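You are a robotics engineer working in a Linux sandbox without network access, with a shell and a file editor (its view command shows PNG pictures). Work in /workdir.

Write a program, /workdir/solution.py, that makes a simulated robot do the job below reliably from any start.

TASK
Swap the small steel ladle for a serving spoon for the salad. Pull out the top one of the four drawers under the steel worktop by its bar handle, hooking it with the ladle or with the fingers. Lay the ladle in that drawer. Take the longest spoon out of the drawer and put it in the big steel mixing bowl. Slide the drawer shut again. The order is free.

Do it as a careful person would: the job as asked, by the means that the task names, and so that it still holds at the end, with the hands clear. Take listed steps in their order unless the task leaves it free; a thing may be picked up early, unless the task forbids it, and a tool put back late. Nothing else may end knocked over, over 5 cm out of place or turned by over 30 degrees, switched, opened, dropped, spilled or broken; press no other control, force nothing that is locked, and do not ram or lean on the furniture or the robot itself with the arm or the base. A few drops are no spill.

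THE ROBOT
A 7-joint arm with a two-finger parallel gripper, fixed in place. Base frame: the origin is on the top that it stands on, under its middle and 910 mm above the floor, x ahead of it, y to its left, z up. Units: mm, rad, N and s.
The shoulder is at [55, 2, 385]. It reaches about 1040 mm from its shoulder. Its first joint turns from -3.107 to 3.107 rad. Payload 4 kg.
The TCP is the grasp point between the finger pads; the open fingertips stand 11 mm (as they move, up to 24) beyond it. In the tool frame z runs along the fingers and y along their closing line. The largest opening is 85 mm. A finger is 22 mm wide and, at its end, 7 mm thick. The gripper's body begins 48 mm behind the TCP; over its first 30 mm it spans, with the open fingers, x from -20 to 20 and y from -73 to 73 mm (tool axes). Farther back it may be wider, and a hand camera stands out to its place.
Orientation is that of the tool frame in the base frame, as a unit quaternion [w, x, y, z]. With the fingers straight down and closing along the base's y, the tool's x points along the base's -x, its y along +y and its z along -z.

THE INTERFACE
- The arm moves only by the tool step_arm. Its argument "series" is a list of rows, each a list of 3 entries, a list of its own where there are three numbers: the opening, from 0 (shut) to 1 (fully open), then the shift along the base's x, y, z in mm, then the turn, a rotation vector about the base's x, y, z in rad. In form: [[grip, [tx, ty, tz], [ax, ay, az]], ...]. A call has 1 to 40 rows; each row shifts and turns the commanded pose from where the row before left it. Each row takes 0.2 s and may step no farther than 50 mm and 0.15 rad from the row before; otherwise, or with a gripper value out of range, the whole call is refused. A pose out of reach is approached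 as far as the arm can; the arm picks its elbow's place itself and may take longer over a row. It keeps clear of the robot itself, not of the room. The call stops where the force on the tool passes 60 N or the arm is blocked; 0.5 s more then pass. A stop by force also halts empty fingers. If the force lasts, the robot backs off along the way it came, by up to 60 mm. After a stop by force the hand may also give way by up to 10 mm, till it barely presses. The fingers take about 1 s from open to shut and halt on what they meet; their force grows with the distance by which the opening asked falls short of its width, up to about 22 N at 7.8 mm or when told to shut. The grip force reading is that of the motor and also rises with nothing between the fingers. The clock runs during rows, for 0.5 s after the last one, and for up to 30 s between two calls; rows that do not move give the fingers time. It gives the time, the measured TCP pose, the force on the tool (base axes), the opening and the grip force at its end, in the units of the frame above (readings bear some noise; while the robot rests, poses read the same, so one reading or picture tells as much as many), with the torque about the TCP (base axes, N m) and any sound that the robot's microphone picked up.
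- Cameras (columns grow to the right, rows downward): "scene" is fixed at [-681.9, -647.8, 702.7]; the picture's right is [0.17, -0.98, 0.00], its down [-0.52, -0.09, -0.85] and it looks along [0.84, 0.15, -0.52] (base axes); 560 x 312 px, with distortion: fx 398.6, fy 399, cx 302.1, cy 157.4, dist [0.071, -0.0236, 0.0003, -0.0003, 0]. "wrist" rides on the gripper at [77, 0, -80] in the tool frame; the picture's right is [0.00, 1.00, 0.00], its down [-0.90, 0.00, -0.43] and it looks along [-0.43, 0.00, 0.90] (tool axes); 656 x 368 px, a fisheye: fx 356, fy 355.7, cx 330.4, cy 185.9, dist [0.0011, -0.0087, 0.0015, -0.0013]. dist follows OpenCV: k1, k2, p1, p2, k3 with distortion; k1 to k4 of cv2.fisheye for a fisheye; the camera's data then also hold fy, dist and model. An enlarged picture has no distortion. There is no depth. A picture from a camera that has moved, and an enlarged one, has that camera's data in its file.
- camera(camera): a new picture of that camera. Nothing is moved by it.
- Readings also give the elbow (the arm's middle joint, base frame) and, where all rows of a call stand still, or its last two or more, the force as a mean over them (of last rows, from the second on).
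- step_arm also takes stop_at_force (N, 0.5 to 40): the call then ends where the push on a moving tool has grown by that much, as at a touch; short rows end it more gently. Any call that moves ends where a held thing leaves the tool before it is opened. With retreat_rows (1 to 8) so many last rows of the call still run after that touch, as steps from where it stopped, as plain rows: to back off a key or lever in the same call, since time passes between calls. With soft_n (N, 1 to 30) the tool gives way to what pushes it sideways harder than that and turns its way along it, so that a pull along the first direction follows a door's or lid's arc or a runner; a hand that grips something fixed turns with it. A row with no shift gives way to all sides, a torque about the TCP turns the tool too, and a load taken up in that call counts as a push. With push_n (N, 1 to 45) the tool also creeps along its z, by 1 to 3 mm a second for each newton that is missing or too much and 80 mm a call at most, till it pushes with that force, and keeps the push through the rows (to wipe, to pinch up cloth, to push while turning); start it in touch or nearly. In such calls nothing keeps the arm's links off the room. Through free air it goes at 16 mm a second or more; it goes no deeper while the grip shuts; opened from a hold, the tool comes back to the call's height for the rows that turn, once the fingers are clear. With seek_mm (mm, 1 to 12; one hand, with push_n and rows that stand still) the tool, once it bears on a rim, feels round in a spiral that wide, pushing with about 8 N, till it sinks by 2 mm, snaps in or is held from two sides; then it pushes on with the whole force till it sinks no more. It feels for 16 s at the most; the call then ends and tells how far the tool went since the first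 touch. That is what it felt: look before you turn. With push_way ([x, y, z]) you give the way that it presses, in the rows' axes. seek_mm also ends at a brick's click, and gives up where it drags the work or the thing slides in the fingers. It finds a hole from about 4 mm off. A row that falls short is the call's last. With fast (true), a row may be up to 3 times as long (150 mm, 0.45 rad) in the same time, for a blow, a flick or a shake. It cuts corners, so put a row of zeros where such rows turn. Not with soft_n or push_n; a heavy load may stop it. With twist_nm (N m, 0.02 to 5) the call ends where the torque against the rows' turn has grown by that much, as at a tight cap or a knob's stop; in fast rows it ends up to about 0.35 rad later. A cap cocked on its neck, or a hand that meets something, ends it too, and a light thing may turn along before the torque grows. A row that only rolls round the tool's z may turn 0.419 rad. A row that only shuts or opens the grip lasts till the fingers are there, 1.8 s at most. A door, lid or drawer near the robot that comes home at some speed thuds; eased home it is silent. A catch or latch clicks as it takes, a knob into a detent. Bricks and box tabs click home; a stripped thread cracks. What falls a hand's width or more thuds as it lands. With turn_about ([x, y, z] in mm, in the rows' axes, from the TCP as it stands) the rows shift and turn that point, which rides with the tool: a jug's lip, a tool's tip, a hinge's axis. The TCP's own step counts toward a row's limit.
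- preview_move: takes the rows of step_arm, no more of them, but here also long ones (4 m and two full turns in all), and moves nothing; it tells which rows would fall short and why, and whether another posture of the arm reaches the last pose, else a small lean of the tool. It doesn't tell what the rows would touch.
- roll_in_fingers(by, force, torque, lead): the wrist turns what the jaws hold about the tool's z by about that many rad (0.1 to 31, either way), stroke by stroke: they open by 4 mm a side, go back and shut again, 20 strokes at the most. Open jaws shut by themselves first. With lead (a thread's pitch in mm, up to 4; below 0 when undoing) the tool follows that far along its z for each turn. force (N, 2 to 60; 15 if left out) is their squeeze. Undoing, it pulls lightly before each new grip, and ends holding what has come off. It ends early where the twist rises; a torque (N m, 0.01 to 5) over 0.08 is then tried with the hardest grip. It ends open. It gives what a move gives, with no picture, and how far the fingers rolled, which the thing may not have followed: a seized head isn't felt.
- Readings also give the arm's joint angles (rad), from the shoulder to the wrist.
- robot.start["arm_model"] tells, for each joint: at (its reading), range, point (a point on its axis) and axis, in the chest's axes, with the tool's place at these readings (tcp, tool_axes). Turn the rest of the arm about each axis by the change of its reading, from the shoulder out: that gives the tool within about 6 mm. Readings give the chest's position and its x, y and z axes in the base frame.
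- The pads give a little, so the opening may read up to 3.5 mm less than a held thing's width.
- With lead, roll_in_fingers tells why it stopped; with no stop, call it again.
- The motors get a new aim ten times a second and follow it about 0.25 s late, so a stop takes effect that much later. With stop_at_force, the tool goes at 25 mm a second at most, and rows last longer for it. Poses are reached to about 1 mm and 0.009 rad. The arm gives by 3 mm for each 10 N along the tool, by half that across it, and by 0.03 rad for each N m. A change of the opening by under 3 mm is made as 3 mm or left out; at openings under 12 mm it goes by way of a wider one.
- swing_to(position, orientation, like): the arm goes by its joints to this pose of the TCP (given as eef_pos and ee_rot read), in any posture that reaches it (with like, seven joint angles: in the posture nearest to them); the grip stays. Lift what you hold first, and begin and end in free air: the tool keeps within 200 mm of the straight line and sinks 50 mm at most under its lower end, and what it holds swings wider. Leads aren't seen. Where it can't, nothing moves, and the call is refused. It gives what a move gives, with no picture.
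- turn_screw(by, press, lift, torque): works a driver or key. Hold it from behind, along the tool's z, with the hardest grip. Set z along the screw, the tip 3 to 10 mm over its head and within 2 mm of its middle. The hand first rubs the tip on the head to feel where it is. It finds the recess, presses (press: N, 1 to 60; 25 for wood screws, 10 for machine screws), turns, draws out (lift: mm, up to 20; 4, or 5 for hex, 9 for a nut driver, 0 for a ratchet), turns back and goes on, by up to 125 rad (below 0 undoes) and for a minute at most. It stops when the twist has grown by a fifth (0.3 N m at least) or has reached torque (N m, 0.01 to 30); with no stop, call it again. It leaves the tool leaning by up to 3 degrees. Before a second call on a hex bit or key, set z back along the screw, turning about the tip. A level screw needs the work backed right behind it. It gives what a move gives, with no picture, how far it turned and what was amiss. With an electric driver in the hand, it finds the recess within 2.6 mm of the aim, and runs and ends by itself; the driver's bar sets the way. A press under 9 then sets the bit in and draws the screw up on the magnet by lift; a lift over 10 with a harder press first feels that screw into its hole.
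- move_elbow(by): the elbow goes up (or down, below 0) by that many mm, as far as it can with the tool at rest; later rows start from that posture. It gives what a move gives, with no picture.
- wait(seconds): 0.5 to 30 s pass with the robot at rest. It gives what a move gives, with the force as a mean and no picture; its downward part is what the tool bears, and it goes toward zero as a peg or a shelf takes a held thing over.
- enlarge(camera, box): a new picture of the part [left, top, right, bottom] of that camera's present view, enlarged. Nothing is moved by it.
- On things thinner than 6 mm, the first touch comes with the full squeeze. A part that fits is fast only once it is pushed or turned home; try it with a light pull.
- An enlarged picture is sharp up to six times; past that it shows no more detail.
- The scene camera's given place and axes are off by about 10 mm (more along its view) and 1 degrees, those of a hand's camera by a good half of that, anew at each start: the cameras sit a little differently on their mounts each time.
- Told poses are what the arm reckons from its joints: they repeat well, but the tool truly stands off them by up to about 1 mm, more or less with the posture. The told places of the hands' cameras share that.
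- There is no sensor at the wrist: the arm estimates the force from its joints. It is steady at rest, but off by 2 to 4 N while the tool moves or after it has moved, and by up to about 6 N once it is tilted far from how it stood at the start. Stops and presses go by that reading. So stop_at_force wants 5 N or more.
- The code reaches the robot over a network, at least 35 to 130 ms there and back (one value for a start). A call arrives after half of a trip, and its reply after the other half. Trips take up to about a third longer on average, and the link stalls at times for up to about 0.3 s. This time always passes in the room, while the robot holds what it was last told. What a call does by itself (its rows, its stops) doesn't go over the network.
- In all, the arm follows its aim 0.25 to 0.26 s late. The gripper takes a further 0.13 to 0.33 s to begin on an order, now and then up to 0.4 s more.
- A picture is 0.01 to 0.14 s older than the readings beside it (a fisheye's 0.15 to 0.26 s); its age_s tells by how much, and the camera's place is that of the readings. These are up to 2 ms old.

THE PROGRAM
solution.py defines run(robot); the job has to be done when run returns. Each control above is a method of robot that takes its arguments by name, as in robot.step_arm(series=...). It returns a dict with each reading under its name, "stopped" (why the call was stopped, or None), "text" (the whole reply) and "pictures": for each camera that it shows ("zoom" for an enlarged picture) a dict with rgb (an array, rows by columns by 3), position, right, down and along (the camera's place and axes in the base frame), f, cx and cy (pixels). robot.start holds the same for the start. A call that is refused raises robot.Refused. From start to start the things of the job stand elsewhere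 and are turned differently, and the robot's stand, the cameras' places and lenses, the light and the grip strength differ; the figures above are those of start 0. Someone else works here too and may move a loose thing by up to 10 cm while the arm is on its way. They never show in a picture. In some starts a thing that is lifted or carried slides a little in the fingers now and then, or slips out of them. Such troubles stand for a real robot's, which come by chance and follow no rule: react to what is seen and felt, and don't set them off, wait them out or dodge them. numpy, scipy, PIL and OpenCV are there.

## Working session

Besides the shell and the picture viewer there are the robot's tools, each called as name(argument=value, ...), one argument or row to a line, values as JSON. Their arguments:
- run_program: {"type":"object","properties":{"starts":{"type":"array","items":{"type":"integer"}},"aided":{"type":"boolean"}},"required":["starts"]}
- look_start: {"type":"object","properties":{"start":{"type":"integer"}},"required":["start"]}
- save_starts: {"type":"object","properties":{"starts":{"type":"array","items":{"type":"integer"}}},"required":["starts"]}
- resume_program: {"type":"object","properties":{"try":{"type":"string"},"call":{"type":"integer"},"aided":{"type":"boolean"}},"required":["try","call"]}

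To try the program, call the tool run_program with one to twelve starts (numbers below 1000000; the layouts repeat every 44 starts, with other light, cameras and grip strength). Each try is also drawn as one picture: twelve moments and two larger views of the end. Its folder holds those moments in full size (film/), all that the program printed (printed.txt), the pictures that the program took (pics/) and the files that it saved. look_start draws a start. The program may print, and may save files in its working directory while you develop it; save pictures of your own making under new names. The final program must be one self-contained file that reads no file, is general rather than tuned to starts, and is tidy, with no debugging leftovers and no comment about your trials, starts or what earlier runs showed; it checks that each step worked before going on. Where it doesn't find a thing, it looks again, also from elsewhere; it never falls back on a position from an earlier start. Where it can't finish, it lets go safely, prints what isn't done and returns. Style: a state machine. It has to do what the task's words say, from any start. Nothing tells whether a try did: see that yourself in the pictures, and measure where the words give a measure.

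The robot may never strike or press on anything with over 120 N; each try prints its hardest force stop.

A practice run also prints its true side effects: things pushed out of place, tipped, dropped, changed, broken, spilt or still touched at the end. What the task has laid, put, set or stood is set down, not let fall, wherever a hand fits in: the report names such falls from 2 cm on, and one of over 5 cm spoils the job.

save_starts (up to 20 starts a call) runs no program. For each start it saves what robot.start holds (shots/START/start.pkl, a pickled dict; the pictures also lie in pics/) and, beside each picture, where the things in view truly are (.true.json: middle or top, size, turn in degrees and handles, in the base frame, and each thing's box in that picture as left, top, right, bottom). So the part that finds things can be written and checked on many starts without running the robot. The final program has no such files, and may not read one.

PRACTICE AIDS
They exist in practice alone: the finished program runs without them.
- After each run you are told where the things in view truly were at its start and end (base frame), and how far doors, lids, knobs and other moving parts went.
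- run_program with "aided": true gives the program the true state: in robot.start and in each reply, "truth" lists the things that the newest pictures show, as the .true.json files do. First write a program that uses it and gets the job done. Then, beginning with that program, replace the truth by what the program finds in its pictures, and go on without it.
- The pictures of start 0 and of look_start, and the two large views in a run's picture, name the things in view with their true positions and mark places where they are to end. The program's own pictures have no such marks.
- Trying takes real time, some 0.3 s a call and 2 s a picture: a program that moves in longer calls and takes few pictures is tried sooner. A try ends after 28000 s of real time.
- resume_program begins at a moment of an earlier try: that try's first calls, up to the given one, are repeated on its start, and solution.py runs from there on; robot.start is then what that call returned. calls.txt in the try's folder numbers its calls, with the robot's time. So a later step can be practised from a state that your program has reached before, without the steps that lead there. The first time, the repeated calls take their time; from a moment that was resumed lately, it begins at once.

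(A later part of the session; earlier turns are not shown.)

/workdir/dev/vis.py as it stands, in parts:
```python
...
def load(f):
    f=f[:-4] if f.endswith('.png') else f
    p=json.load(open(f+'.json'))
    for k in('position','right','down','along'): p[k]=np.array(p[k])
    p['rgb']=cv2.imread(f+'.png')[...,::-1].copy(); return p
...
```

```bash
cd /workdir; ls; ls dev runs; cat dev/p_motion.py
```

```text
dev
pics
runs
shots
solution.py
start0
dev:
base.py
chk.py
collect.py
m.png
m1.png
m2.png
m3.png
mont.py
overview.py
p_motion.py
p_plan.py
probe.py
spy.py
t_plan.py
vis.py

runs:
002_start1
005_start2
006_start2
007_start30
008_start25
009_start4
009_start7
010_start0
010_start18
010_start22
010_start23
010_start24
010_start28
010_start32
010_start37
010_start38
010_start39
010_start4
010_start9
011_start0
011_start24
012_start25
013_start25
014_start25
015_start24
015_start4
import contextlib
import itertools

import cv2
import numpy as np
from scipy import ndimage, optimize
from scipy.spatial.transform import Rotation

UP = np.array([0.0, 0.0, 1.0])
FULL_OPENING = 85.0
CAMERA_PLACE = np.array([77.0, 0.0, -80.0])
CAMERA_AXES = np.array([[0.0, -0.9025, -0.4307], [1.0, 0.0, 0.0], [0.0, -0.4307, 0.9025]])


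class Trouble(Exception):
    """A step did not work."""


# ---------------------------------------------------------------- geometry

def unit(v):
    v = np.asarray(v, float)
    return v / np.linalg.norm(v)


def level(v):
    """The horizontal unit vector under v."""
    return unit([v[0], v[1], 0.0])


def heading(angle):
    return np.array([np.cos(angle), np.sin(angle), 0.0])


def turn(axis, angle):
    return Rotation.from_rotvec(unit(axis) * angle).as_matrix()


def axes_from(z, x):
    """Right-handed axes with this z, and with x as near as it can be to the given one."""
    z = unit(z)
    x = unit(x - z * np.dot(x, z))
    return np.column_stack([x, np.cross(z, x), z])


def camera_pose(eye, along, top):
    """The tool pose that puts the hand camera at eye, with the picture's top towards top."""
    along = unit(along)
    down = unit(along * np.dot(top, along) - top)
    R = np.column_stack([np.cross(down, along), down, along]) @ CAMERA_AXES.T
    return eye - R @ CAMERA_PLACE, R


class Frame:
    """The counter's frame: x to the right along its edge, y into it, z up."""

    def __init__(self, origin, inward):
        self.origin = np.array([origin[0], origin[1], 0.0])
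        self.y = level(inward)
        self.x = np.cross(self.y, UP)
        self.axes = np.column_stack([self.x, self.y, UP])

    def at(self, x, y, z):
        return self.origin + self.axes @ np.array([x, y, z], float)

    def local(self, points):
        return (np.asarray(points, float) - self.origin) @ self.axes


# ---------------------------------------------------------------- the hand's shape

def tip_reach(opening):
    """How far the fingertips stand beyond the TCP."""
    return 24.0 - 13.0 * (opening / FULL_OPENING) ** 2


def hand_balls(p, R, opening):
    """Centres and radii of balls that outline fingers, gripper, camera and wrist."""
    half, tip = opening / 2, tip_reach(opening)
    share = opening / FULL_OPENING
    mirrored = [(7.5, half + 3.5, tip - 3.5, 3.5), (7, half + 5, tip - 20, 5), (13, half + 8, tip - 45, 6),
                (6, half + 25, tip - 51, 7), (4, half / 2 + 41, -47 - 17 * share, 7),
                (4, 56 + 6 * share, -64 - 23 * share, 7), (0, 20, -65, 19)]
    balls = [(sx * x, sy * y, z, r) for x, y, z, r in mirrored for sx in (-1, 1) for sy in (-1, 1)]
    balls += [(36 * np.cos(a), 36 * np.sin(a), -87, 6) for a in np.arange(12) * np.pi / 6]
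    balls += [(x, y, z, 7) for x in (-46, 89) for y in (-10, 10) for z in (-88, -110)]
    balls += [(65, 0, z, 15) for z in (-96, -130, -175)]
    balls += [(0, 0, z, r) for z, r in ((-122, 42), (-165, 44), (-210, 46), (-260, 48), (-310, 52))]
    balls = np.array(balls, float)
    return p + balls[:, :3] @ R.T, balls[:, 3]


def box_distance(points, low, high):
    beyond = np.maximum(np.asarray(low) - points, points - np.asarray(high))
    return np.linalg.norm(np.maximum(beyond, 0), axis=1) + np.minimum(beyond.max(axis=1), 0)


def segment_distance(points, a, b):
    share = np.clip((points - a) @ (b - a) / np.dot(b - a, b - a), 0, 1)
    return np.linalg.norm(points - a - share[:, None] * (b - a), axis=1)


# ---------------------------------------------------------------- the arm

class Arm:
    """Moves the tool and keeps the newest readings."""

    def __init__(self, robot):
        self.robot = robot
        model = robot.start["arm_model"]
        points = np.array(model["point"])
        self.shoulder = np.array([*points[0, :2], points[1, 2]]) + robot.start["chest position"]
        self.upper = np.linalg.norm(points[3] - points[1])
        self.fore = np.linalg.norm(points[5] - points[3])
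        self.hand = np.linalg.norm(np.array(model["tcp"]) - points[5])
        self.limits = np.array(model["range"])
        self.grip = min(robot.start["opening"] / FULL_OPENING, 1.0)
        self.note(robot.start)

    def note(self, reply):
        w, x, y, z = reply["ee_rot"]
        self.p = np.array(reply["eef_pos"], float)
        self.R = Rotation.from_quat([x, y, z, w]).as_matrix()
        self.joints = np.array(reply["joint angles"])
        self.opening = reply["opening"]
        self.force = np.array(reply["ft_force"])
        self.stopped = reply["stopped"]
        return reply

    def posture(self, p, R, spare=10.0):
        """Joint angles that reach the pose with the elbow up, or None."""
        wrist = p - self.hand * R[:, 2] - self.shoulder
        distance = np.linalg.norm(wrist)
        if not 290 < distance < self.upper + self.fore - spare or np.hypot(*wrist[:2]) < 150:
            return None
        bend = np.arccos((distance ** 2 - self.upper ** 2 - self.fore ** 2) / (2 * self.upper * self.fore))
        swing = np.arctan2(wrist[1], wrist[0])
        lean = (np.arctan2(np.hypot(*wrist[:2]), wrist[2])
                - np.arctan2(self.fore * np.sin(bend), self.upper + self.fore * np.cos(bend)))
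        rest = (turn(UP, swing) @ turn([0, 1, 0], lean + bend)).T @ R @ np.diag([-1.0, -1.0, 1.0])
        joints = np.array([swing, lean, 0.0, bend, -np.arctan2(rest[1, 2], rest[0, 2]),
                           np.arccos(np.clip(rest[2, 2], -1, 1)), -np.arctan2(rest[2, 1], -rest[2, 0])])
        within = np.all(joints > self.limits[:, 0] + 0.1) and np.all(joints < self.limits[:, 1] - 0.1)
        return joints if within and joints[5] > 0.25 and abs(joints[4]) < 2.4 else None

    def reaches(self, *poses, spare=10.0):
        """Whether all these poses can be reached one after another without the wrist unwinding."""
        postures = [self.posture(p, R, spare) for p, R in poses]
        return (all(q is not None for q in postures)
                and all(np.abs(a - b).max() < 1.5 for a, b in zip(postures, postures[1:])))

    def tool_axes(self, joints):
        R = np.eye(3)
        for axis, angle in zip([UP, (0, 1, 0), -UP, (0, 1, 0), -UP, (0, 1, 0), -UP], joints):
            R = R @ turn(axis, angle)
        return R @ np.diag([-1.0, -1.0, 1.0])

    def follow(self, poses, step=40.0, start=None, **options):
        """Goes through the poses on straight lines; True if nothing stopped it.

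        A tool under load stands off its commanded pose: start then gives that pose.
        """
        rows, (p0, R0) = [], start or (self.p, self.R)
        for p, R in poses:
            shift, spin = p - p0, Rotation.from_matrix(R @ R0.T).as_rotvec()
            count = int(max(np.linalg.norm(shift) / step, np.linalg.norm(spin) / min(0.13, step / 200))) + 1
            rows += [[self.grip, (shift / count).tolist(), (spin / count).tolist()]] * count
            p0, R0 = p, R
        for first in range(0, len(rows), 40):
            self.note(self.robot.step_arm(series=rows[first:first + 40], **options))
            if self.stopped:
                return False
        return True

    def miss(self, p, R):
        """How far the tool is off a pose, with a turn counted at 100 mm a radian."""
        return np.linalg.norm(self.p - p) + 100 * Rotation.from_matrix(R @ self.R.T).magnitude()

    def line(self, p, R=None, step=40.0):
        """A straight move through free air."""
        R = self.R if R is None else R
        for _ in range(2):
            if self.follow([(p, R)], step) and self.miss(p, R) < 6:
                return
            if self.stopped and "force" in self.stopped:
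                break
        raise Trouble(f"the arm fell short of its aim ({self.stopped or 'out of reach'})")

    def travel(self, p, R):
        """A long straight move through free air; the wrist turns the way that its joints allow."""
        goal = self.posture(p, R, spare=2.0)
        if goal is None:
            raise Trouble("a pose is out of reach")
        poses = [(self.p + s * (p - self.p), self.tool_axes(self.joints + s * (goal - self.joints)))
                 for s in np.linspace(0, 1, 2 + int(np.abs(goal - self.joints).max() / 0.4))[1:-1]]
        if not self.follow(poses + [(p, R)]) and "force" in self.stopped:
            raise Trouble("the arm met something on its way")
        if self.miss(p, R) > 6 or np.abs(self.joints - goal).max() > 0.8:
            x, y, z, w = Rotation.from_matrix(R).as_quat()
            with contextlib.suppress(self.robot.Refused):
                self.note(self.robot.swing_to(position=p.tolist(), orientation=[w, x, y, z], like=goal.tolist()))
        if self.miss(p, R) > 6:
            self.line(p, R)

    def set_opening(self, opening):
        self.grip = float(np.clip(opening / FULL_OPENING, 0, 1))
        self.note(self.robot.step_arm(series=[[self.grip, [0, 0, 0], [0, 0, 0]]]))
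        return self.opening
```

```bash
cd /workdir; cat dev/p_plan.py; cat dev/collect.py; cat dev/spy.py; cat dev/vis.py; cat dev/mont.py
```

```text
# ---------------------------------------------------------------- planning

BOWL_RADIUS, BOWL_HEIGHT = 129.0, 125.0
BOWL_PROFILE = np.array([(0, 4), (55, 4), (80, 20), (100, 45), (114, 80), (123, 122), (130, 124)], float)
HANDLE_OPENING = 32.0
PICK_OPENING = 36.0


class Room:
    """What is known of the furniture and the things, and how clear of it all the hand is."""

    def __init__(self):
        self.frame = None           # its origin lies over the middle of the shut drawer's handle
        self.handle_height = None
        self.edge = None            # y of the worktop's edge
        self.floor = -150.0         # z of the drawer's floor
        self.pulled = 0.0
        self.bowl = None
        self.spoon_in_bowl = None   # the two ends of the spoon once it leans in the bowl

    def boxes(self):
        """Worktop, cabinet, and the drawer's front, inner front and sides."""
        out = self.pulled
        return [((-2000, self.edge, -40), (2000, 900, 0)),
                ((-2000, 40, -900), (2000, 900, -40)),
                ((-290, 40 - out, -190), (290, 59, -43) - np.array([0, out, 0])),
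                ((-270, 40 - out, -190), (270, 74 - out, -73)),
                ((-270, 40 - out, -190), (-254, 40, -73)),
                ((254, 40 - out, -190), (270, 40, -73))]

    def clearance(self, p, R, opening):
        """The gap between the hand and the room; the fingertips may touch what things lie on."""
        centres, radii = hand_balls(p, R, opening)
        local = self.frame.local(centres)
        tips = radii < 5.5
        gaps = [box_distance(local, low, high) for low, high in self.boxes()]
        gaps[0] = np.where(tips & (local[:, 1] > self.edge), np.inf, gaps[0])
        gaps.append(np.where(tips | (local[:, 1] < 40 - self.pulled), np.inf, local[:, 2] - self.floor))
        if self.bowl is not None:
            section = np.column_stack([np.hypot(*(centres - self.bowl)[:, :2].T), centres[:, 2]])
            gaps += [segment_distance(section, a, b) for a, b in zip(BOWL_PROFILE, BOWL_PROFILE[1:])]
        if self.spoon_in_bowl is not None:
            gaps.append(segment_distance(centres, *self.spoon_in_bowl) - 15)
        return float((np.min(gaps, axis=0) - radii).min())


class HandleMoves:
    """Tool poses at the drawer's bar. slope turns the tool about the bar, lean tips it along the bar."""

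    def __init__(self, arm, room):
        self.arm, self.room = arm, room
        self.side = np.sign(np.dot(room.frame.origin - arm.shoulder, room.frame.x))

    def way(self, lean, slope):
        frame = self.room.frame
        return frame.x * self.side * np.sin(lean) + (frame.y * np.sin(slope) - UP * np.cos(slope)) * np.cos(lean)

    def bar(self, offset, pulled):
        return self.room.frame.at(-offset * self.side, -pulled, self.room.handle_height)

    def pinch(self, lean, slope, pulled):
        """The bar between the pads, the upper finger behind it."""
        z = self.way(lean, slope)
        return self.bar(25, pulled) - 8 * z, axes_from(z, self.room.frame.x * self.side)

    def hook(self, slope, pulled, gap=0.0):
        """The shut fingers between the bar and the drawer's front."""
        R = axes_from(self.way(0.35, slope), -self.room.frame.y)
        return self.bar(50, pulled) - (17 + gap) * R[:, 0] - 9 * R[:, 2], R

    def push(self, lean, slope, pulled, gap=0.0):
        """The shut fingers against the bar's outer side."""
        R = axes_from(self.way(lean, slope), -self.room.frame.y)
        return self.bar(60, pulled) + (17 + gap) * R[:, 0] - 6 * R[:, 2], R

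    def pinch_angles(self, pulled):
        """The most upright pinch that clears the worktop and stays in reach up to pulled."""
        for lean, slope in itertools.product(np.radians(np.arange(25, 56, 5)), np.radians(np.arange(40, 76, 2.5))):
            p, R = self.pinch(lean, slope, self.room.pulled)
            if (self.room.clearance(p, R, HANDLE_OPENING) > 6
                    and self.arm.reaches((p - 100 * R[:, 2], R), (p, R), self.pinch(lean, slope, pulled))):
                return lean, slope
        raise Trouble("the drawer's handle is out of reach")

    def push_lean(self, pulled):
        for lean in np.radians([20, 30, 40, 45]):
            p, R = self.push(lean, 0.0, pulled, gap=9)
            if self.arm.reaches((p, R), (p + 100 * UP, R), spare=4):
                return lean
        return None

    def longest_pull(self):
        """How far the drawer can be drawn out and still be pushed back."""
        return next(pulled for pulled in np.arange(440.0, -1, -5)
                    if pulled == 0 or self.arm.reaches(self.hook(0.04, pulled), spare=4) and self.push_lean(pulled))


def plan_grasp(arm, room, point, way, rest_height, prefer=None):
    """The most upright grasp across a handle that runs along way, fingertips at rest_height."""
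    across, options = np.cross(UP, way), []
    for pitch, roll, camera_side in itertools.product(np.arange(-44, 45, 4), np.arange(-36, 37, 4), (1, -1)):
        z = turn(way, np.radians(roll)) @ turn(across, np.radians(pitch)) @ -UP
        R = axes_from(z, way * camera_side)
        cost = abs(pitch) + 1.6 * abs(roll) + (25 if prefer not in (None, camera_side) else 0)
        options.append((cost - 4 * np.dot(R[:, 0], level(point)), R))
    for _, R in sorted(options, key=lambda option: option[0]):
        p = point - 12 * R[:, 2]
        if arm.posture(p, R) is None:
            continue
        lowest = min((c[:, 2] - r).min() for c, r in (hand_balls(p, R, w) for w in (PICK_OPENING, 8)))
        p = p + R[:, 2] * (rest_height + 2 - lowest) / R[2, 2]
        if (arm.reaches((p - 120 * R[:, 2], R), (p, R), (p + 100 * UP, R))
                and min(room.clearance(p - back * R[:, 2], R, PICK_OPENING) for back in (0, 40, 80, 120)) > 8):
            return p, R
    raise Trouble("no grasp is in reach")


def plan_view(arm, room, target, distance, tilts=(0, 12, 25, 38, 50)):
    """A tool pose from which the hand camera looks at target from as nearly above as it can."""
    out = level(target - arm.shoulder)
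    for tilt, spin in itertools.product(np.radians(tilts), np.radians([0, 45, -45, 90, -90, 135, -135])):
        for sign in (1, -1):
            along = out * np.sin(sign * tilt) - UP * np.cos(tilt)
            p, R = camera_pose(target - distance * along, along, turn(UP, spin) @ out)
            if arm.reaches((p, R)) and (room.edge is None or room.clearance(p, R, FULL_OPENING) > 20):
                return p, R
    raise Trouble("no viewpoint is in reach")
import json
def run(robot):
    arm=Arm(robot); log=[]
    T={t['name']:t for t in robot.start['truth']}
    d=T['top drawer']; room=Room(); F=room.frame=Frame(d['handles'][0],-np.array(d['axis'])); room.edge=18; room.handle_height=-113
    room.bowl=np.array(T['steel mixing bowl']['centre'])*[1,1,0]
    def shot(tag,box=None):
        o=robot.enlarge(camera='wrist',box=box) if box else robot.camera(camera='wrist')
        log.append(dict(tag=tag+('z' if box else ''),truth=o['truth'],p=arm.p.tolist(),R=arm.R.tolist(),opening=arm.opening,q=arm.joints.tolist()))
        json.dump(dict(start=robot.start['truth'],log=log,room=dict(pulled=room.pulled)),open('log.json','w'))
    MID=[146,0,514,368]; TOP=[206,0,454,248]
    def both(tag): shot(tag); shot(tag,MID)
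    def view(target,alongs,dist,tops):
        for al in alongs:
            for top in tops:
                p,R=camera_pose(target-dist*unit(al),al,top)
                if arm.reaches((p,R)) and room.clearance(p,R,85)>20:
                    arm.travel(p,R); return True
        print('no view',F.local(target))
    sc=robot.start['pictures']['scene']; aim=sc['position']-sc['along']*sc['position'][2]/sc['along'][2]; a0=np.arctan2(aim[1],aim[0])
    sh=arm.shoulder*[1,1,0]
    for k,da in enumerate((-0.3,0,0.3)):
        p,R=camera_pose(sh+heading(a0+da)*400+UP*530,-UP,heading(a0+da))
        arm.travel(p,R)
        both('survey%d'%k)
    side=np.sign(F.origin@F.x); bx=F.local([0,0,0])[0]
    arm.travel(*plan_view(arm,room,room.bowl+UP*125,380)); both('bowl')
    arm.travel(*plan_view(arm,room,F.at(170,150,0),450)); both('ladlefar')
    l=T['sauce ladle']; u=heading(np.radians(l['yaw'])); c=np.array(l['centre'])*[1,1,0]+UP*18
    p,R=plan_grasp(arm,room,c+u*15-UP*6,u,0)
    eye=c-270*(R@CAMERA_AXES)[:,2]; ph=eye-R@CAMERA_PLACE
    if not arm.reaches((ph,R)): print('hover out of reach'); ph=p-170*R[:,2]
    arm.travel(ph,R); both('ladle')
    arm.line(arm.p+UP*(260-arm.p[2]))
    gx=bx+side*520
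    view(F.at(gx,0,-113),[F.y*.38-UP*.92],400,[-F.y]); both('frontB')
    view(F.at(gx,0,-160),[F.y*.72-UP*.69,F.y*.72-UP*.69+F.x*side*.2,F.y*.72-UP*.69+F.x*side*.4],430,[-F.y]); both('frontA')
    view(F.at(0,0,-113),[F.y*.8-UP*.6+F.x*side*k for k in(0,.2,.4,.6,.8,1.)],330,[-F.y]); both('nearA')
    view(F.at(0,0,-113),[F.y*.34-UP*.94+F.x*side*k for k in(0,.2,.4,.6,.8,1.)],330,[-F.y]); both('nearB')
    H=HandleMoves(arm,room); ang=H.pinch_angles(120); p,R=H.pinch(*ang,0)
    arm.travel(p-100*R[:,2],R); both('pre'); arm.set_opening(32)
    arm.line(p-25*R[:,2],R); arm.follow([(p,R)],step=4,stop_at_force=12); st=arm.stopped
    arm.set_opening(0); print('grip',st,arm.opening,end=' ')
    a=H.pinch(*ang,50); arm.follow([a],step=3); arm.follow([H.pinch(*ang,120)],step=12,start=a)
    now=-F.y@(arm.p-p); print('now',round(now),arm.stopped,end=' ')
    arm.set_opening(32); arm.line(arm.p-60*arm.R[:,2]); arm.line(arm.p+UP*40); arm.set_opening(0)
    p,R=H.hook(.3,now,4); arm.travel(p-80*R[:,2],R); arm.line(p-30*R[:,2],R); arm.follow([(p,R)],step=5,stop_at_force=10); print('hook',arm.stopped,end=' ')
    P=H.longest_pull(); arm.follow([H.hook(.3,now+15),H.hook(.04,now+120),H.hook(.04,P)],step=14); print(P,arm.stopped,np.round(F.axes.T@(arm.p-H.hook(.04,P)[0])),end=' ')
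    room.pulled=P
    arm.line(arm.p+F.y*2); arm.line(arm.p-110*arm.R[:,2]); arm.line(arm.p+UP*100+F.y*40); arm.set_opening(85)
    P=room.pulled
    arm.travel(*plan_view(arm,room,F.at(0,(68-P+18)/2,-150),500)); both('drawer')
    for nm,s in(('obl30',.58),('obl45',1.0)):
        if view(F.at(0,330-P,-150),[F.y*s-UP+F.x*side*k for k in np.arange(0,2,.2)],520,[-F.y,-F.y+F.x*side]): both(nm)
    lean=H.push_lean(P); p,R=H.push(lean,0,P,9)
    arm.travel(p+UP*200+F.y*30,R); arm.set_opening(0); arm.line(p+UP*60,R); arm.follow([(p,R)],step=8,stop_at_force=10); print('down',arm.stopped,end=' ')
    a=H.push(lean,.4,25); arm.follow([H.push(lean,0,P-15),H.push(lean,.4,140),a],step=14)
    arm.follow([H.push(lean,.4,-25)],step=4,stop_at_force=25,start=a); print('shut',bool(arm.stopped),np.round(F.axes.T@(arm.p-H.push(lean,.4,0)[0])),'click' in robot.wait(seconds=.5)['text'])
    arm.line(arm.p-F.y*50)
import json as _json
class Spy:
    def __init__(s,robot):
        s._r=robot; s.start=robot.start; s.Refused=robot.Refused; s._f=open('spy.txt','w'); s._n=0
    def __getattr__(s,name):
        fn=getattr(s._r,name)
        def call(**kw):
            s._n+=1
            a={k:v for k,v in kw.items() if k!='series'}
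            if 'series' in kw: a['n']=len(kw['series']); a['d']=np.round(np.sum([r[1] for r in kw['series']],0)).tolist(); a['g']=round(kw['series'][-1][0],2)
            a={k:(np.round(v,2).tolist() if isinstance(v,list) else v) for k,v in a.items()}
            try: o=fn(**kw)
            except Exception as e:
                s._f.write(f'{s._n} {name} {a} REFUSED {e}\n'); s._f.flush(); raise
            extra=[l for l in o['text'].split('\n') if l.split(':')[0] not in('clock','eef_pos','ee_rot','ft_force','ft_torque','opening','finger_force','joint angles','elbow','chest position','chest axes',"joints allow a turn about the tool's z of")]
            if 'eef_pos' in o: s._f.write(f"{s._n} {name} {a} -> t{o['clock']} {o['eef_pos']} F{o['ft_force']} o{o['opening']} q{np.round(o['joint angles'],2).tolist()} {extra}\n")
            else: s._f.write(f'{s._n} {name} {a}\n')
            s._f.flush(); return o
        return call
_run=run
def run(robot):
    try: _run(Spy(robot))
    except Exception as e:
        import traceback; print('CRASH',repr(e),[f'{f.name}:{f.lineno}' for f in traceback.extract_tb(e.__traceback__) if 'solution' in f.filename])
import numpy as np, cv2, json, glob
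def load(f):
    f=f[:-4] if f.endswith('.png') else f
    p=json.load(open(f+'.json'))
    for k in('position','right','down','along'): p[k]=np.array(p[k])
    p['rgb']=cv2.imread(f+'.png')[...,::-1].copy(); return p
def project(p,P):
    d=np.asarray(P,float)-p['position']; x,y,z=d@p['right'],d@p['down'],d@p['along']
    if p.get('model')=='fisheye':
        r=np.hypot(x,y)+1e-9; t=np.arctan2(r,z); k=p['dist']; s=t*(1+k[0]*t**2+k[1]*t**4+k[2]*t**6+k[3]*t**8)/r
        return np.stack([p['cx']+p['f']*x*s,p['cy']+p['fy']*y*s],-1)
    return np.stack([p['cx']+p['f']*x/z,p['cy']+p['f']*y/z],-1)
def rect(p,o,a,b,ra,rb,res,grid=None):
    A=np.arange(ra[0],ra[1],res); B=np.arange(rb[1],rb[0],-res)
    P=np.asarray(o,float)+A[None,:,None]*np.asarray(a)+B[:,None,None]*np.asarray(b)
    uv=project(p,P).astype(np.float32); im=cv2.remap(p['rgb'],uv[...,0],uv[...,1],cv2.INTER_LINEAR)[...,::-1].copy()
    if grid:
        for g in np.arange(np.ceil(ra[0]/grid)*grid,ra[1],grid):
            for h in np.arange(np.ceil(rb[0]/grid)*grid,rb[1],grid):
                cv2.circle(im,(int(round((g-ra[0])/res)),int(round((rb[1]-h)/res))),3 if g==0 or h==0 else 1,(0,0,255),-1)
    return im
import os
def run_data(d):
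    L=json.load(open(d+'/log.json')); fs=sorted(glob.glob(d+'/pics/*.png'))[2:]
    out={}
    for e,f in zip(L['log'],fs): e['file']=f; out[e['tag']]=e
    T={t['name']:t for t in L['start']}
    return out,T,L
import sys, cv2, numpy as np
def mont(files, out, cols=3, labels=None, scale=1.0):
    ims=[cv2.imread(f) if isinstance(f,str) else f for f in files]
    ims=[cv2.resize(i,None,fx=scale,fy=scale,interpolation=cv2.INTER_AREA if scale<1 else cv2.INTER_CUBIC) if scale!=1 else i for i in ims]
    h=max(i.shape[0] for i in ims); w=max(i.shape[1] for i in ims)
    rows=(len(ims)+cols-1)//cols
    M=np.zeros((rows*h,cols*w,3),np.uint8)
    for k,i in enumerate(ims):
        i=i.copy()
        if i.ndim==2: i=cv2.cvtColor(i,cv2.COLOR_GRAY2BGR)
        if labels: cv2.putText(i,str(labels[k]),(4,16),0,0.55,(0,0,255),2)
        M[(k//cols)*h:(k//cols)*h+i.shape[0],(k%cols)*w:(k%cols)*w+i.shape[1]]=i
    cv2.imwrite(out,M)
if __name__=='__main__':
    mont(sys.argv[3:],sys.argv[1],int(sys.argv[2]),[f.split('/')[-1][:-4] for f in sys.argv[3:]])
```

```bash
cd /workdir; ls runs/015_start24 runs/015_start24/pics; cat runs/015_start24/spy.txt | cut -c1-260; python3 - <<'E'
import json,numpy as np
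L=json.load(open('runs/015_start24/log.json'))
for t in L['start']: print(t)
for e in L['log']:
    if e['tag'] in('drawer','obl30','obl45'):
        for t in e['truth']: print(e['tag'],t)
        break
E
```

```text
runs/015_start24:
calls.txt
film
film.png
log.json
pics
printed.txt
solution.py
spy.txt

runs/015_start24/pics:
000_scene.json
000_scene.png
000_wrist.json
000_wrist.png
002_wrist.json
002_wrist.png
003_zoom.json
003_zoom.png
006_wrist.json
006_wrist.png
007_zoom.json
007_zoom.png
009_wrist.json
009_wrist.png
010_zoom.json
010_zoom.png
012_wrist.json
012_wrist.png
013_zoom.json
013_zoom.png
016_wrist.json
016_wrist.png
017_zoom.json
017_zoom.png
019_wrist.json
019_wrist.png
020_zoom.json
020_zoom.png
024_wrist.json
024_wrist.png
025_zoom.json
025_zoom.png
027_wrist.json
027_wrist.png
028_zoom.json
028_zoom.png
030_wrist.json
030_wrist.png
031_zoom.json
031_zoom.png
034_wrist.json
034_wrist.png
035_zoom.json
035_zoom.png
039_wrist.json
039_wrist.png
040_zoom.json
040_zoom.png
067_wrist.json
067_wrist.png
068_zoom.json
068_zoom.png
071_wrist.json
071_wrist.png
072_zoom.json
072_zoom.png
074_wrist.json
074_wrist.png
075_zoom.json
075_zoom.png
1 step_arm {'n': 20, 'd': [380.0, -172.0, -5.0], 'g': 1.0} -> t4.7 [363.5, 202.9, 423.9] F[1.2, -1.3, -0.4] o85.2 q[1.0, -0.18, 0.34, 2.06, 0.12, 0.82, -0.12] []
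2 camera {'camera': 'wrist'}
3 enlarge {'camera': 'wrist', 'box': [146, 0, 514, 368]}
4 step_arm {'n': 3, 'd': [-74.0, 81.0, 1.0], 'g': 1.0} -> t6.3 [288.7, 285.1, 424.8] F[-0.8, -2.0, 1.3] o85.2 q[1.17, -0.17, 0.23, 2.05, 0.07, 0.82, -0.08] []
5 camera {'camera': 'wrist'}
6 enlarge {'camera': 'wrist', 'box': [146, 0, 514, 368]}
7 step_arm {'n': 3, 'd': [-93.0, 54.0, -0.0], 'g': 1.0} -> t7.6 [195.1, 338.8, 424.7] F[0.3, 0.4, 3.2] o85.2 q[1.28, -0.16, 0.07, 2.04, 0.03, 0.82, -0.04] []
8 camera {'camera': 'wrist'}
9 enlarge {'camera': 'wrist', 'box': [146, 0, 514, 368]}
10 step_arm {'n': 12, 'd': [375.0, 223.0, -25.0], 'g': 1.0} -> t10.8 [571.7, 561.9, 398.0] F[0.7, 0.3, 1.1] o85.2 q[0.92, 0.84, 0.28, 0.71, -0.25, 1.17, 0.1] []
11 camera {'camera': 'wrist'}
12 enlarge {'camera': 'wrist', 'box': [146, 0, 514, 368]}
13 step_arm {'n': 12, 'd': [-234.0, -271.0, -53.0], 'g': 1.0} -> t14.0 [337.3, 291.4, 346.9] F[-0.4, 0.4, -0.6] o85.2 q[1.12, 0.01, 0.32, 2.17, -0.02, 0.51, 0.02] []
14 camera {'camera': 'wrist'}
15 enlarge {'camera': 'wrist', 'box': [146, 0, 514, 368]}
16 step_arm {'n': 6, 'd': [109.0, 40.0, -165.0], 'g': 1.0} -> t16.8 [446.8, 332.2, 182.4] F[0.9, -0.4, 1.3] o85.2 q[0.88, 0.72, 0.27, 1.59, -0.23, 0.86, 0.29] []
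17 camera {'camera': 'wrist'}
18 enlarge {'camera': 'wrist', 'box': [146, 0, 514, 368]}
19 step_arm {'n': 2, 'd': [0.0, 0.0, 78.0], 'g': 1.0} -> t18.7 [446.7, 330.7, 258.5] F[-0.2, -0.4, -0.1] o85.2 q[0.88, 0.61, 0.29, 1.51, -0.18, 1.04, 0.25] []
20 step_arm {'n': 13, 'd': [-219.0, 177.0, -86.0], 'g': 1.0} -> t22.6 [228.7, 508.5, 173.0] F[0.8, -0.2, 0.7] o85.2 q[1.13, 0.78, -0.15, 1.52, 0.07, 0.83, 1.07] []
21 camera {'camera': 'wrist'}
22 enlarge {'camera': 'wrist', 'box': [146, 0, 514, 368]}
23 step_arm {'n': 4, 'd': [-93.0, 91.0, -83.0], 'g': 1.0} -> t24.4 [134.5, 599.4, 89.5] F[-1.5, -2.8, -1.1] o85.2 q[1.59, 1.24, 0.04, 0.8, 0.22, 1.37, 0.72] []
24 camera {'camera': 'wrist'}
25 enlarge {'camera': 'wrist', 'box': [146, 0, 514, 368]}
26 step_arm {'n': 3, 'd': [95.0, 16.0, -44.0], 'g': 1.0} -> t25.8 [229.3, 615.2, 45.8] F[-0.8, -1.4, 0.8] o85.2 q[1.64, 1.28, 0.22, 0.97, 0.38, 1.04, 0.5] []
27 camera {'camera': 'wrist'}
28 enlarge {'camera': 'wrist', 'box': [146, 0, 514, 368]}
29 step_arm {'n': 6, 'd': [116.0, -41.0, 64.0], 'g': 1.0} -> t27.8 [345.3, 574.6, 110.2] F[-2.8, 0.2, 1.2] o85.2 q[0.98, 1.08, -0.2, 1.08, 0.09, 0.97, 1.24] []
30 camera {'camera': 'wrist'}
31 enlarge {'camera': 'wrist', 'box': [146, 0, 514, 368]}
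32 step_arm {'n': 16, 'd': [-64.0, -37.0, -148.0], 'g': 1.0} -> t32.3 [281.8, 537.0, -38.4] F[0.8, -1.0, -0.9] o85.2 q[1.88, 1.5, 0.63, 1.22, 0.18, 0.74, -0.94] []
33 swing_to {'position': [281.56, 537.54, -38.02], 'orientation': [0.23, 0.82, 0.42, 0.32], 'like': [1.57, 1.42, 0.0, 1.2, 1.01, 0.99, -1.41]} -> t36.1 [281.6, 536.9, -38.9] F[-0.3, -2.2, 0.9] o85.2 q[1.58, 1.42, 0.02, 1.21, 0.99, 0.97, -1.4] []
34 camera {'camera': 'wrist'}
35 enlarge {'camera': 'wrist', 'box': [146, 0, 514, 368]}
36 step_arm {'n': 1, 'd': [0, 0, 0], 'g': 0.38} -> t38.1 [281.6, 536.8, -38.5] F[-0.7, -2.2, 0.3] o32.5 q[1.58, 1.42, 0.02, 1.21, 0.99, 0.98, -1.4] ['mean force: [-0.57, -2.22, 0.38]']
37 step_arm {'n': 2, 'd': [53.0, -8.0, -52.0], 'g': 0.38} -> t39.1 [334.9, 529.6, -90.1] F[-0.4, -0.6, 0.6] o32.5 q[1.51, 1.53, 0.07, 1.13, 1.03, 0.9, -1.39] []
38 step_arm {'stop_at_force': 12, 'n': 7, 'd': [18.0, -3.0, -17.0], 'g': 0.38} -> t41.0 [352.1, 526.1, -107.7] F[-1.3, -1.1, 0.8] o32.5 q[1.48, 1.57, 0.08, 1.1, 1.04, 0.87, -1.39] []
39 step_arm {'n': 1, 'd': [0, 0, 0], 'g': 0.0} -> t42.6 [351.7, 526.4, -108.3] F[-2.2, 0.9, 0.6] o11.6 q[1.48, 1.57, 0.08, 1.1, 1.04, 0.87, -1.39] ['mean force: [-1.56, -0.39, 0.67]']
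40 step_arm {'n': 17, 'd': [-34.0, 35.0, 1.0], 'g': 0.0} -> t46.6 [321.4, 556.9, -108.0] F[3.3, -7.0, -2.0] o11.6 q[1.51, 1.61, 0.03, 0.94, 0.98, 0.99, -1.3] []
41 step_arm {'n': 6, 'd': [-49.0, 49.0, 0.0], 'g': 0.0} -> t48.4 [270.7, 607.5, -107.8] F[1.4, -7.3, -2.4] o11.6 q[1.57, 1.73, -0.03, 0.58, 0.89, 1.2, -1.13] []
42 step_arm {'n': 1, 'd': [0, 0, 0], 'g': 0.38} -> t50.0 [270.8, 607.6, -107.7] F[-0.1, -3.0, -0.1] o32.0 q[1.57, 1.73, -0.03, 0.59, 0.89, 1.2, -1.13] ['mean force: [-0.06, -3.65, -0.24]']
43 step_arm {'n': 2, 'd': [-42.0, 8.0, 42.0], 'g': 0.38} -> t50.9 [226.4, 618.7, -64.0] F[0.3, -2.9, -0.4] o32.0 q[1.64, 1.63, -0.04, 0.66, 0.87, 1.24, -1.17] []
44 step_arm {'n': 1, 'd': [2.0, -3.0, -2.0], 'g': 0.38} -> t51.7 [229.0, 615.1, -66.0] F[-1.2, -1.1, -0.4] o32.0 q[1.63, 1.65, -0.04, 0.63, 0.86, 1.27, -1.14] []
45 step_arm {'n': 2, 'd': [0.0, 0.0, 40.0], 'g': 0.38} -> t52.8 [229.2, 615.2, -25.6] F[0.1, -0.4, -0.4] o32.0 q[1.63, 1.55, -0.04, 0.73, 0.86, 1.26, -1.14] []
46 step_arm {'n': 1, 'd': [0, 0, 0], 'g': 0.0} -> t54.2 [229.1, 615.3, -25.5] F[0.1, -0.5, -0.7] o0.0 q[1.63, 1.55, -0.04, 0.73, 0.86, 1.27, -1.14] ['mean force: [0.12, -0.45, -0.61]']
47 step_arm {'n': 12, 'd': [4.0, -46.0, -2.0], 'g': 0.0} -> t57.2 [232.8, 570.1, -28.4] F[1.1, -0.4, 1.8] o0.0 q[1.35, 1.27, -0.29, 1.36, 1.16, 0.79, -0.08] []
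48 step_arm {'n': 2, 'd': [22.0, 2.0, -44.0], 'g': 0.0} -> t58.1 [254.3, 571.4, -72.6] F[-0.2, -2.2, 1.1] o0.0 q[1.33, 1.36, -0.26, 1.29, 1.19, 0.74, -0.08] []
49 step_arm {'stop_at_force': 10, 'n': 7, 'd': [14.0, 2.0, -27.0], 'g': 0.0} -> t60.3 [268.4, 572.4, -99.2] F[-1.0, -0.6, 0.9] o0.0 q[1.32, 1.42, -0.23, 1.25, 1.22, 0.71, -0.08] []
50 step_arm {'n': 21, 'd': [-191.0, 193.0, -5.0], 'g': 0.0} -> t65.0 [79.8, 765.1, -103.2] F[4.9, -3.4, 2.1] o0.0 q[1.61, 1.78, -0.55, 0.21, 0.93, 1.04, 0.46] []
51 step_arm {'n': 1, 'd': [1.0, -1.0, 0.0], 'g': 0.0} -> t66.0 [78.6, 764.4, -103.3] F[1.6, 0.2, 0.5] o0.0 q[1.6, 1.76, -0.54, 0.26, 0.94, 1.02, 0.43] []
52 step_arm {'n': 3, 'd': [-29.0, -24.0, 103.0], 'g': 0.0} -> t67.3 [49.9, 742.1, 1.1] F[-0.4, -0.8, 1.0] o0.0 q[1.55, 1.45, -0.54, 0.71, 1.01, 1.0, 0.2] []
53 step_arm {'n': 3, 'd': [28.0, -28.0, 100.0], 'g': 0.0} -> t69.3 [77.3, 713.5, 100.0] F[0.1, -0.3, 0.0] o0.0 q[1.46, 1.22, -0.55, 0.96, 0.97, 1.02, 0.19] []
54 step_arm {'n': 1, 'd': [0, 0, 0], 'g': 1.0} -> t71.5 [77.7, 714.0, 99.7] F[0.1, 0.0, 0.5] o85.2 q[1.46, 1.22, -0.55, 0.96, 0.97, 1.03, 0.19] ['mean force: [0.06, -0.17, 0.2]']
55 step_arm {'n': 10, 'd': [182.0, -99.0, 145.0], 'g': 1.0} -> t74.1 [259.3, 614.8, 244.6] F[0.6, -0.2, 3.1] o85.2 q[0.94, 0.75, -0.54, 1.52, 0.7, 0.58, -0.54] []
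56 camera {'camera': 'wrist'}
57 enlarge {'camera': 'wrist', 'box': [146, 0, 514, 368]}
58 step_arm {'n': 6, 'd': [-74.0, 81.0, -24.0], 'g': 1.0} -> t76.8 [186.0, 696.0, 220.3] F[-0.3, -2.3, 1.7] o85.2 q[1.42, 1.1, -0.42, 0.77, 0.8, 1.32, -0.23] []
59 camera {'camera': 'wrist'}
60 enlarge {'camera': 'wrist', 'box': [146, 0, 514, 368]}
61 step_arm {'n': 4, 'd': [-104.0, 18.0, -69.0], 'g': 1.0} -> t78.6 [81.7, 713.6, 150.4] F[0.1, -3.0, 0.4] o85.2 q[1.79, 1.43, -0.23, 0.34, 0.92, 1.57, -0.35] []
62 camera {'camera': 'wrist'}
63 enlarge {'camera': 'wrist', 'box': [146, 0, 514, 368]}
64 step_arm {'n': 7, 'd': [-20.0, 54.0, -58.0], 'g': 1.0} -> t80.9 [61.7, 768.3, 93.4] F[-2.0, -0.2, 1.2] o85.2 q[1.59, 1.27, -0.41, 0.87, 1.05, 0.93, 0.08] []
65 step_arm {'n': 1, 'd': [0, 0, 0], 'g': 0.0} -> t82.9 [62.1, 768.3, 93.5] F[-1.8, -0.2, 1.1] o0.0 q[1.59, 1.27, -0.41, 0.87, 1.05, 0.93, 0.08] ['mean force: [-1.88, -0.24, 1.04]']
66 step_arm {'n': 4, 'd': [-21.0, 21.0, -141.0], 'g': 0.0} -> t84.4 [40.6, 788.7, -48.0] F[2.1, -3.7, 1.5] o0.0 q[1.68, 1.61, -0.38, 0.49, 1.03, 0.91, 0.14] []
67 step_arm {'stop_at_force': 10, 'n': 8, 'd': [0.0, 0.0, -60.0], 'g': 0.0} -> t88.1 [40.7, 788.8, -110.6] F[0.8, 0.4, -0.5] o0.0 q[1.71, 1.79, -0.39, 0.26, 1.0, 0.92, 0.23] []
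68 step_arm {'n': 28, 'd': [262.0, -258.0, -2.0], 'g': 0.0} -> t94.3 [301.7, 531.8, -111.6] F[-3.7, -1.3, -1.2] o0.0 q[1.49, 1.44, 0.07, 1.45, 1.49, 0.55, -0.65] []
69 step_arm {'stop_at_force': 25, 'n': 13, 'd': [35.0, -35.0, 0.0], 'g': 0.0} -> t97.8 [319.2, 514.8, -111.6] F[-1.9, 0.3, -0.6] o0.0 q[1.47, 1.42, 0.12, 1.53, 1.68, 0.46, -0.83] ['heard: click', "stopped in row 13: the force on the tool changed by as much as 
70 wait {'seconds': 0.5} -> t98.9 [319.2, 514.8, -111.6] F[-1.6, -0.2, -0.4] o0.0 q[1.47, 1.42, 0.12, 1.53, 1.68, 0.46, -0.83] ['mean force: [-1.68, 0.02, -0.39]']
71 step_arm {'n': 2, 'd': [-35.0, 35.0, 0.0], 'g': 0.0} -> t100.0 [284.4, 549.7, -112.4] F[0.3, -3.3, 0.9] o0.0 q[1.5, 1.44, 0.04, 1.42, 1.47, 0.55, -0.62] []
{'name': 'top drawer', 'centre': [549.0, 370.0, -131.0], 'handles': [[376.0, 543.0, -113.0]], 'moves': 'slides', 'axis': [-0.71, 0.71, 0.0], 'now': 0.0, 'shut_open': [0.0, 475.0]}
{'name': 'sauce ladle', 'centre': [419.0, 303.0, 30.0], 'size': [201.0, 56.0, 59.0], 'yaw': 46.0, 'tilt': 0, 'foot_top_z': [0.0, 59.0], 'handles': [[392.0, 276.0, 19.0]]}
{'name': 'steel mixing bowl', 'centre': [594.0, 588.0, 63.0], 'size': [260.0, 256.0, 125.0], 'yaw': -48.0, 'tilt': 0, 'foot_top_z': [0.0, 125.0]}
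drawer {'name': 'top drawer', 'centre': [278.0, 642.0, -131.0], 'handles': [[105.0, 815.0, -113.0]], 'moves': 'slides', 'axis': [-0.71, 0.71, 0.0], 'now': 383.9, 'shut_open': [0.0, 475.0]}
drawer {'name': 'sauce ladle', 'centre': [419.0, 303.0, 30.0], 'size': [201.0, 56.0, 59.0], 'yaw': 46.0, 'tilt': 0, 'foot_top_z': [0.0, 59.0], 'handles': [[392.0, 276.0, 19.0]]}
drawer {'name': 'top drawer inside', 'top': [324.0, 595.0, -150.0], 'size': [509.0, 486.0], 'yaw': -135.0}
drawer {'name': 'serving spoon', 'centre': [399.0, 553.0, -138.0], 'size': [268.0, 57.0, 21.0], 'yaw': -126.0, 'tilt': 17, 'foot_top_z': [-158.0, -119.0], 'handles': [[421.0, 584.0, -139.0]]}
drawer {'name': 'steel mixing bowl', 'centre': [594.0, 588.0, 63.0], 'size': [260.0, 256.0, 125.0], 'yaw': -48.0, 'tilt': 0, 'foot_top_z': [0.0, 125.0]}
drawer {'name': 'soup spoon', 'centre': [234.0, 620.0, -140.0], 'size': [177.0, 45.0, 18.0], 'yaw': -47.0, 'tilt': 0, 'foot_top_z': [-150.0, -131.0], 'handles': [[217.0, 638.0, -141.0]]}
drawer {'name': 'soup spoon', 'centre': [274.0, 671.0, -140.0], 'size': [177.0, 45.0, 18.0], 'yaw': -43.0, 'tilt': 0, 'foot_top_z': [-150.0, -131.0], 'handles': [[255.0, 688.0, -141.0]]}
drawer {'name': 'fork', 'centre': [324.0, 711.0, -139.0], 'size': [195.0, 25.0, 22.0], 'yaw': -45.0, 'tilt': 0, 'foot_top_z': [-150.0, -128.0], 'handles': [[305.0, 730.0, -143.0]]}
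drawer {'name': 'honey dipper', 'centre': [143.0, 530.0, -138.0], 'size': [140.0, 24.0, 24.0], 'yaw': -43.0, 'tilt': 0, 'foot_top_z': [-150.0, -126.0]}
drawer {'name': 'fork', 'centre': [364.0, 762.0, -139.0], 'size': [195.0, 25.0, 22.0], 'yaw': -47.0, 'tilt': 0, 'foot_top_z': [-150.0, -128.0], 'handles': [[345.0, 782.0, -143.0]]}
```

```bash
cd /workdir; cat > dev/kf.py <<'E'
import json,numpy as np,sys
def rel(truth,st):
    d0=[t for t in st if t['name']=='top drawer'][0]
    d=[t for t in truth if t['name']=='top drawer']
    y=-np.array(d0['axis']); y/=np.linalg.norm(y); x=np.cross(y,[0,0,1]); o=np.array(d0['handles'][0])
    now=d[0]['now'] if d else 0
    a0=np.degrees(np.arctan2(x[1],x[0]))
    out=[]
    for t in truth:
        if t['name'] in('serving spoon','soup spoon','fork','honey dipper') or ('centre' in t and t['centre'][2]<-100 and 'size' in t):
            c=np.array(t['centre'])-o
            out.append((t['name'],round(c@x),round(c@y+now),round((t['yaw']-a0+180)%360-180),t.get('tilt')))
    return now,out
if __name__=='__main__':
  for d in sys.argv[1:]:
    L=json.load(open(d+'/log.json'))
    for e in L['log']:
        if e['tag'] in('drawer','obl45'):
            print(d,e['tag'],*rel(e['truth'],L['start']))
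E
python3 dev/kf.py runs/010_start24 runs/011_start24 runs/015_start24 runs/015_start4; cat runs/015_start24/printed.txt | cut -c1-400; cat runs/011_start24/printed.txt | cut -c1-400
```

```text
runs/010_start24 drawer 294.9 [('soup spoon', 46, 219, 88, 0), ('soup spoon', -18, 211, 92, 0), ('fork', -81, 221, 90, 0), ('honey dipper', 174, 207, 92, 0), ('fork', -146, 213, 88, 0)]
runs/010_start24 obl45 294.9 [('serving spoon', -23, 385, 10, 17), ('soup spoon', 46, 219, 88, 0), ('honey dipper', 174, 207, 92, 0), ('soup spoon', -18, 211, 92, 0), ('fork', -81, 221, 90, 0), ('fork', -146, 213, 88, 0)]
runs/011_start24 drawer 298.1 [('soup spoon', 46, 222, 88, 0), ('soup spoon', -18, 215, 92, 0), ('fork', -82, 223, 90, 0), ('honey dipper', 174, 212, 92, 0), ('fork', -146, 215, 88, 0)]
runs/011_start24 obl45 298.1 [('serving spoon', -23, 388, 10, 17), ('soup spoon', 46, 222, 88, 0), ('honey dipper', 174, 212, 92, 0), ('soup spoon', -18, 215, 92, 0), ('fork', -82, 223, 90, 0), ('fork', -146, 215, 88, 0)]
runs/015_start24 drawer 383.9 [('serving spoon', -23, 393, 9, 17), ('soup spoon', 46, 229, 88, 0), ('soup spoon', -18, 221, 92, 0), ('fork', -82, 228, 90, 0), ('honey dipper', 174, 228, 92, 0), ('fork', -146, 221, 88, 0)]
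runs/015_start24 obl45 383.9 [('serving spoon', -23, 393, 9, 17), ('honey dipper', 174, 228, 92, 0), ('soup spoon', 46, 229, 88, 0), ('soup spoon', -18, 221, 92, 0), ('fork', -82, 228, 90, 0), ('fork', -146, 221, 88, 0)]
runs/015_start4 drawer 337.7 [('serving spoon', 46, 293, 90, 0), ('soup spoon', -18, 302, 88, 0), ('soup spoon', -82, 294, 92, 0), ('fork', -146, 302, 90, 0), ('honey dipper', 110, 302, 92, 0), ('fork', -210, 293, 88, 0)]
runs/015_start4 obl45 337.7 [('serving spoon', 46, 293, 90, 0), ('soup spoon', -82, 294, 92, 0), ('fork', -146, 302, 90, 0), ('fork', -210, 293, 88, 0), ('soup spoon', -18, 302, 88, 0), ('honey dipper', 110, 302, 92, 0)]
grip None 11.6 now 115 None hook None 385.0 None [-1.  2.  1.] down None shut True [ 0. -2.  1.] False
grip None 11.6 pull 300.0 True [22, 4, -18, 7] 12.1 3.7 shut None [ 0. -1. -0.] [  4. -11.   3.]
```

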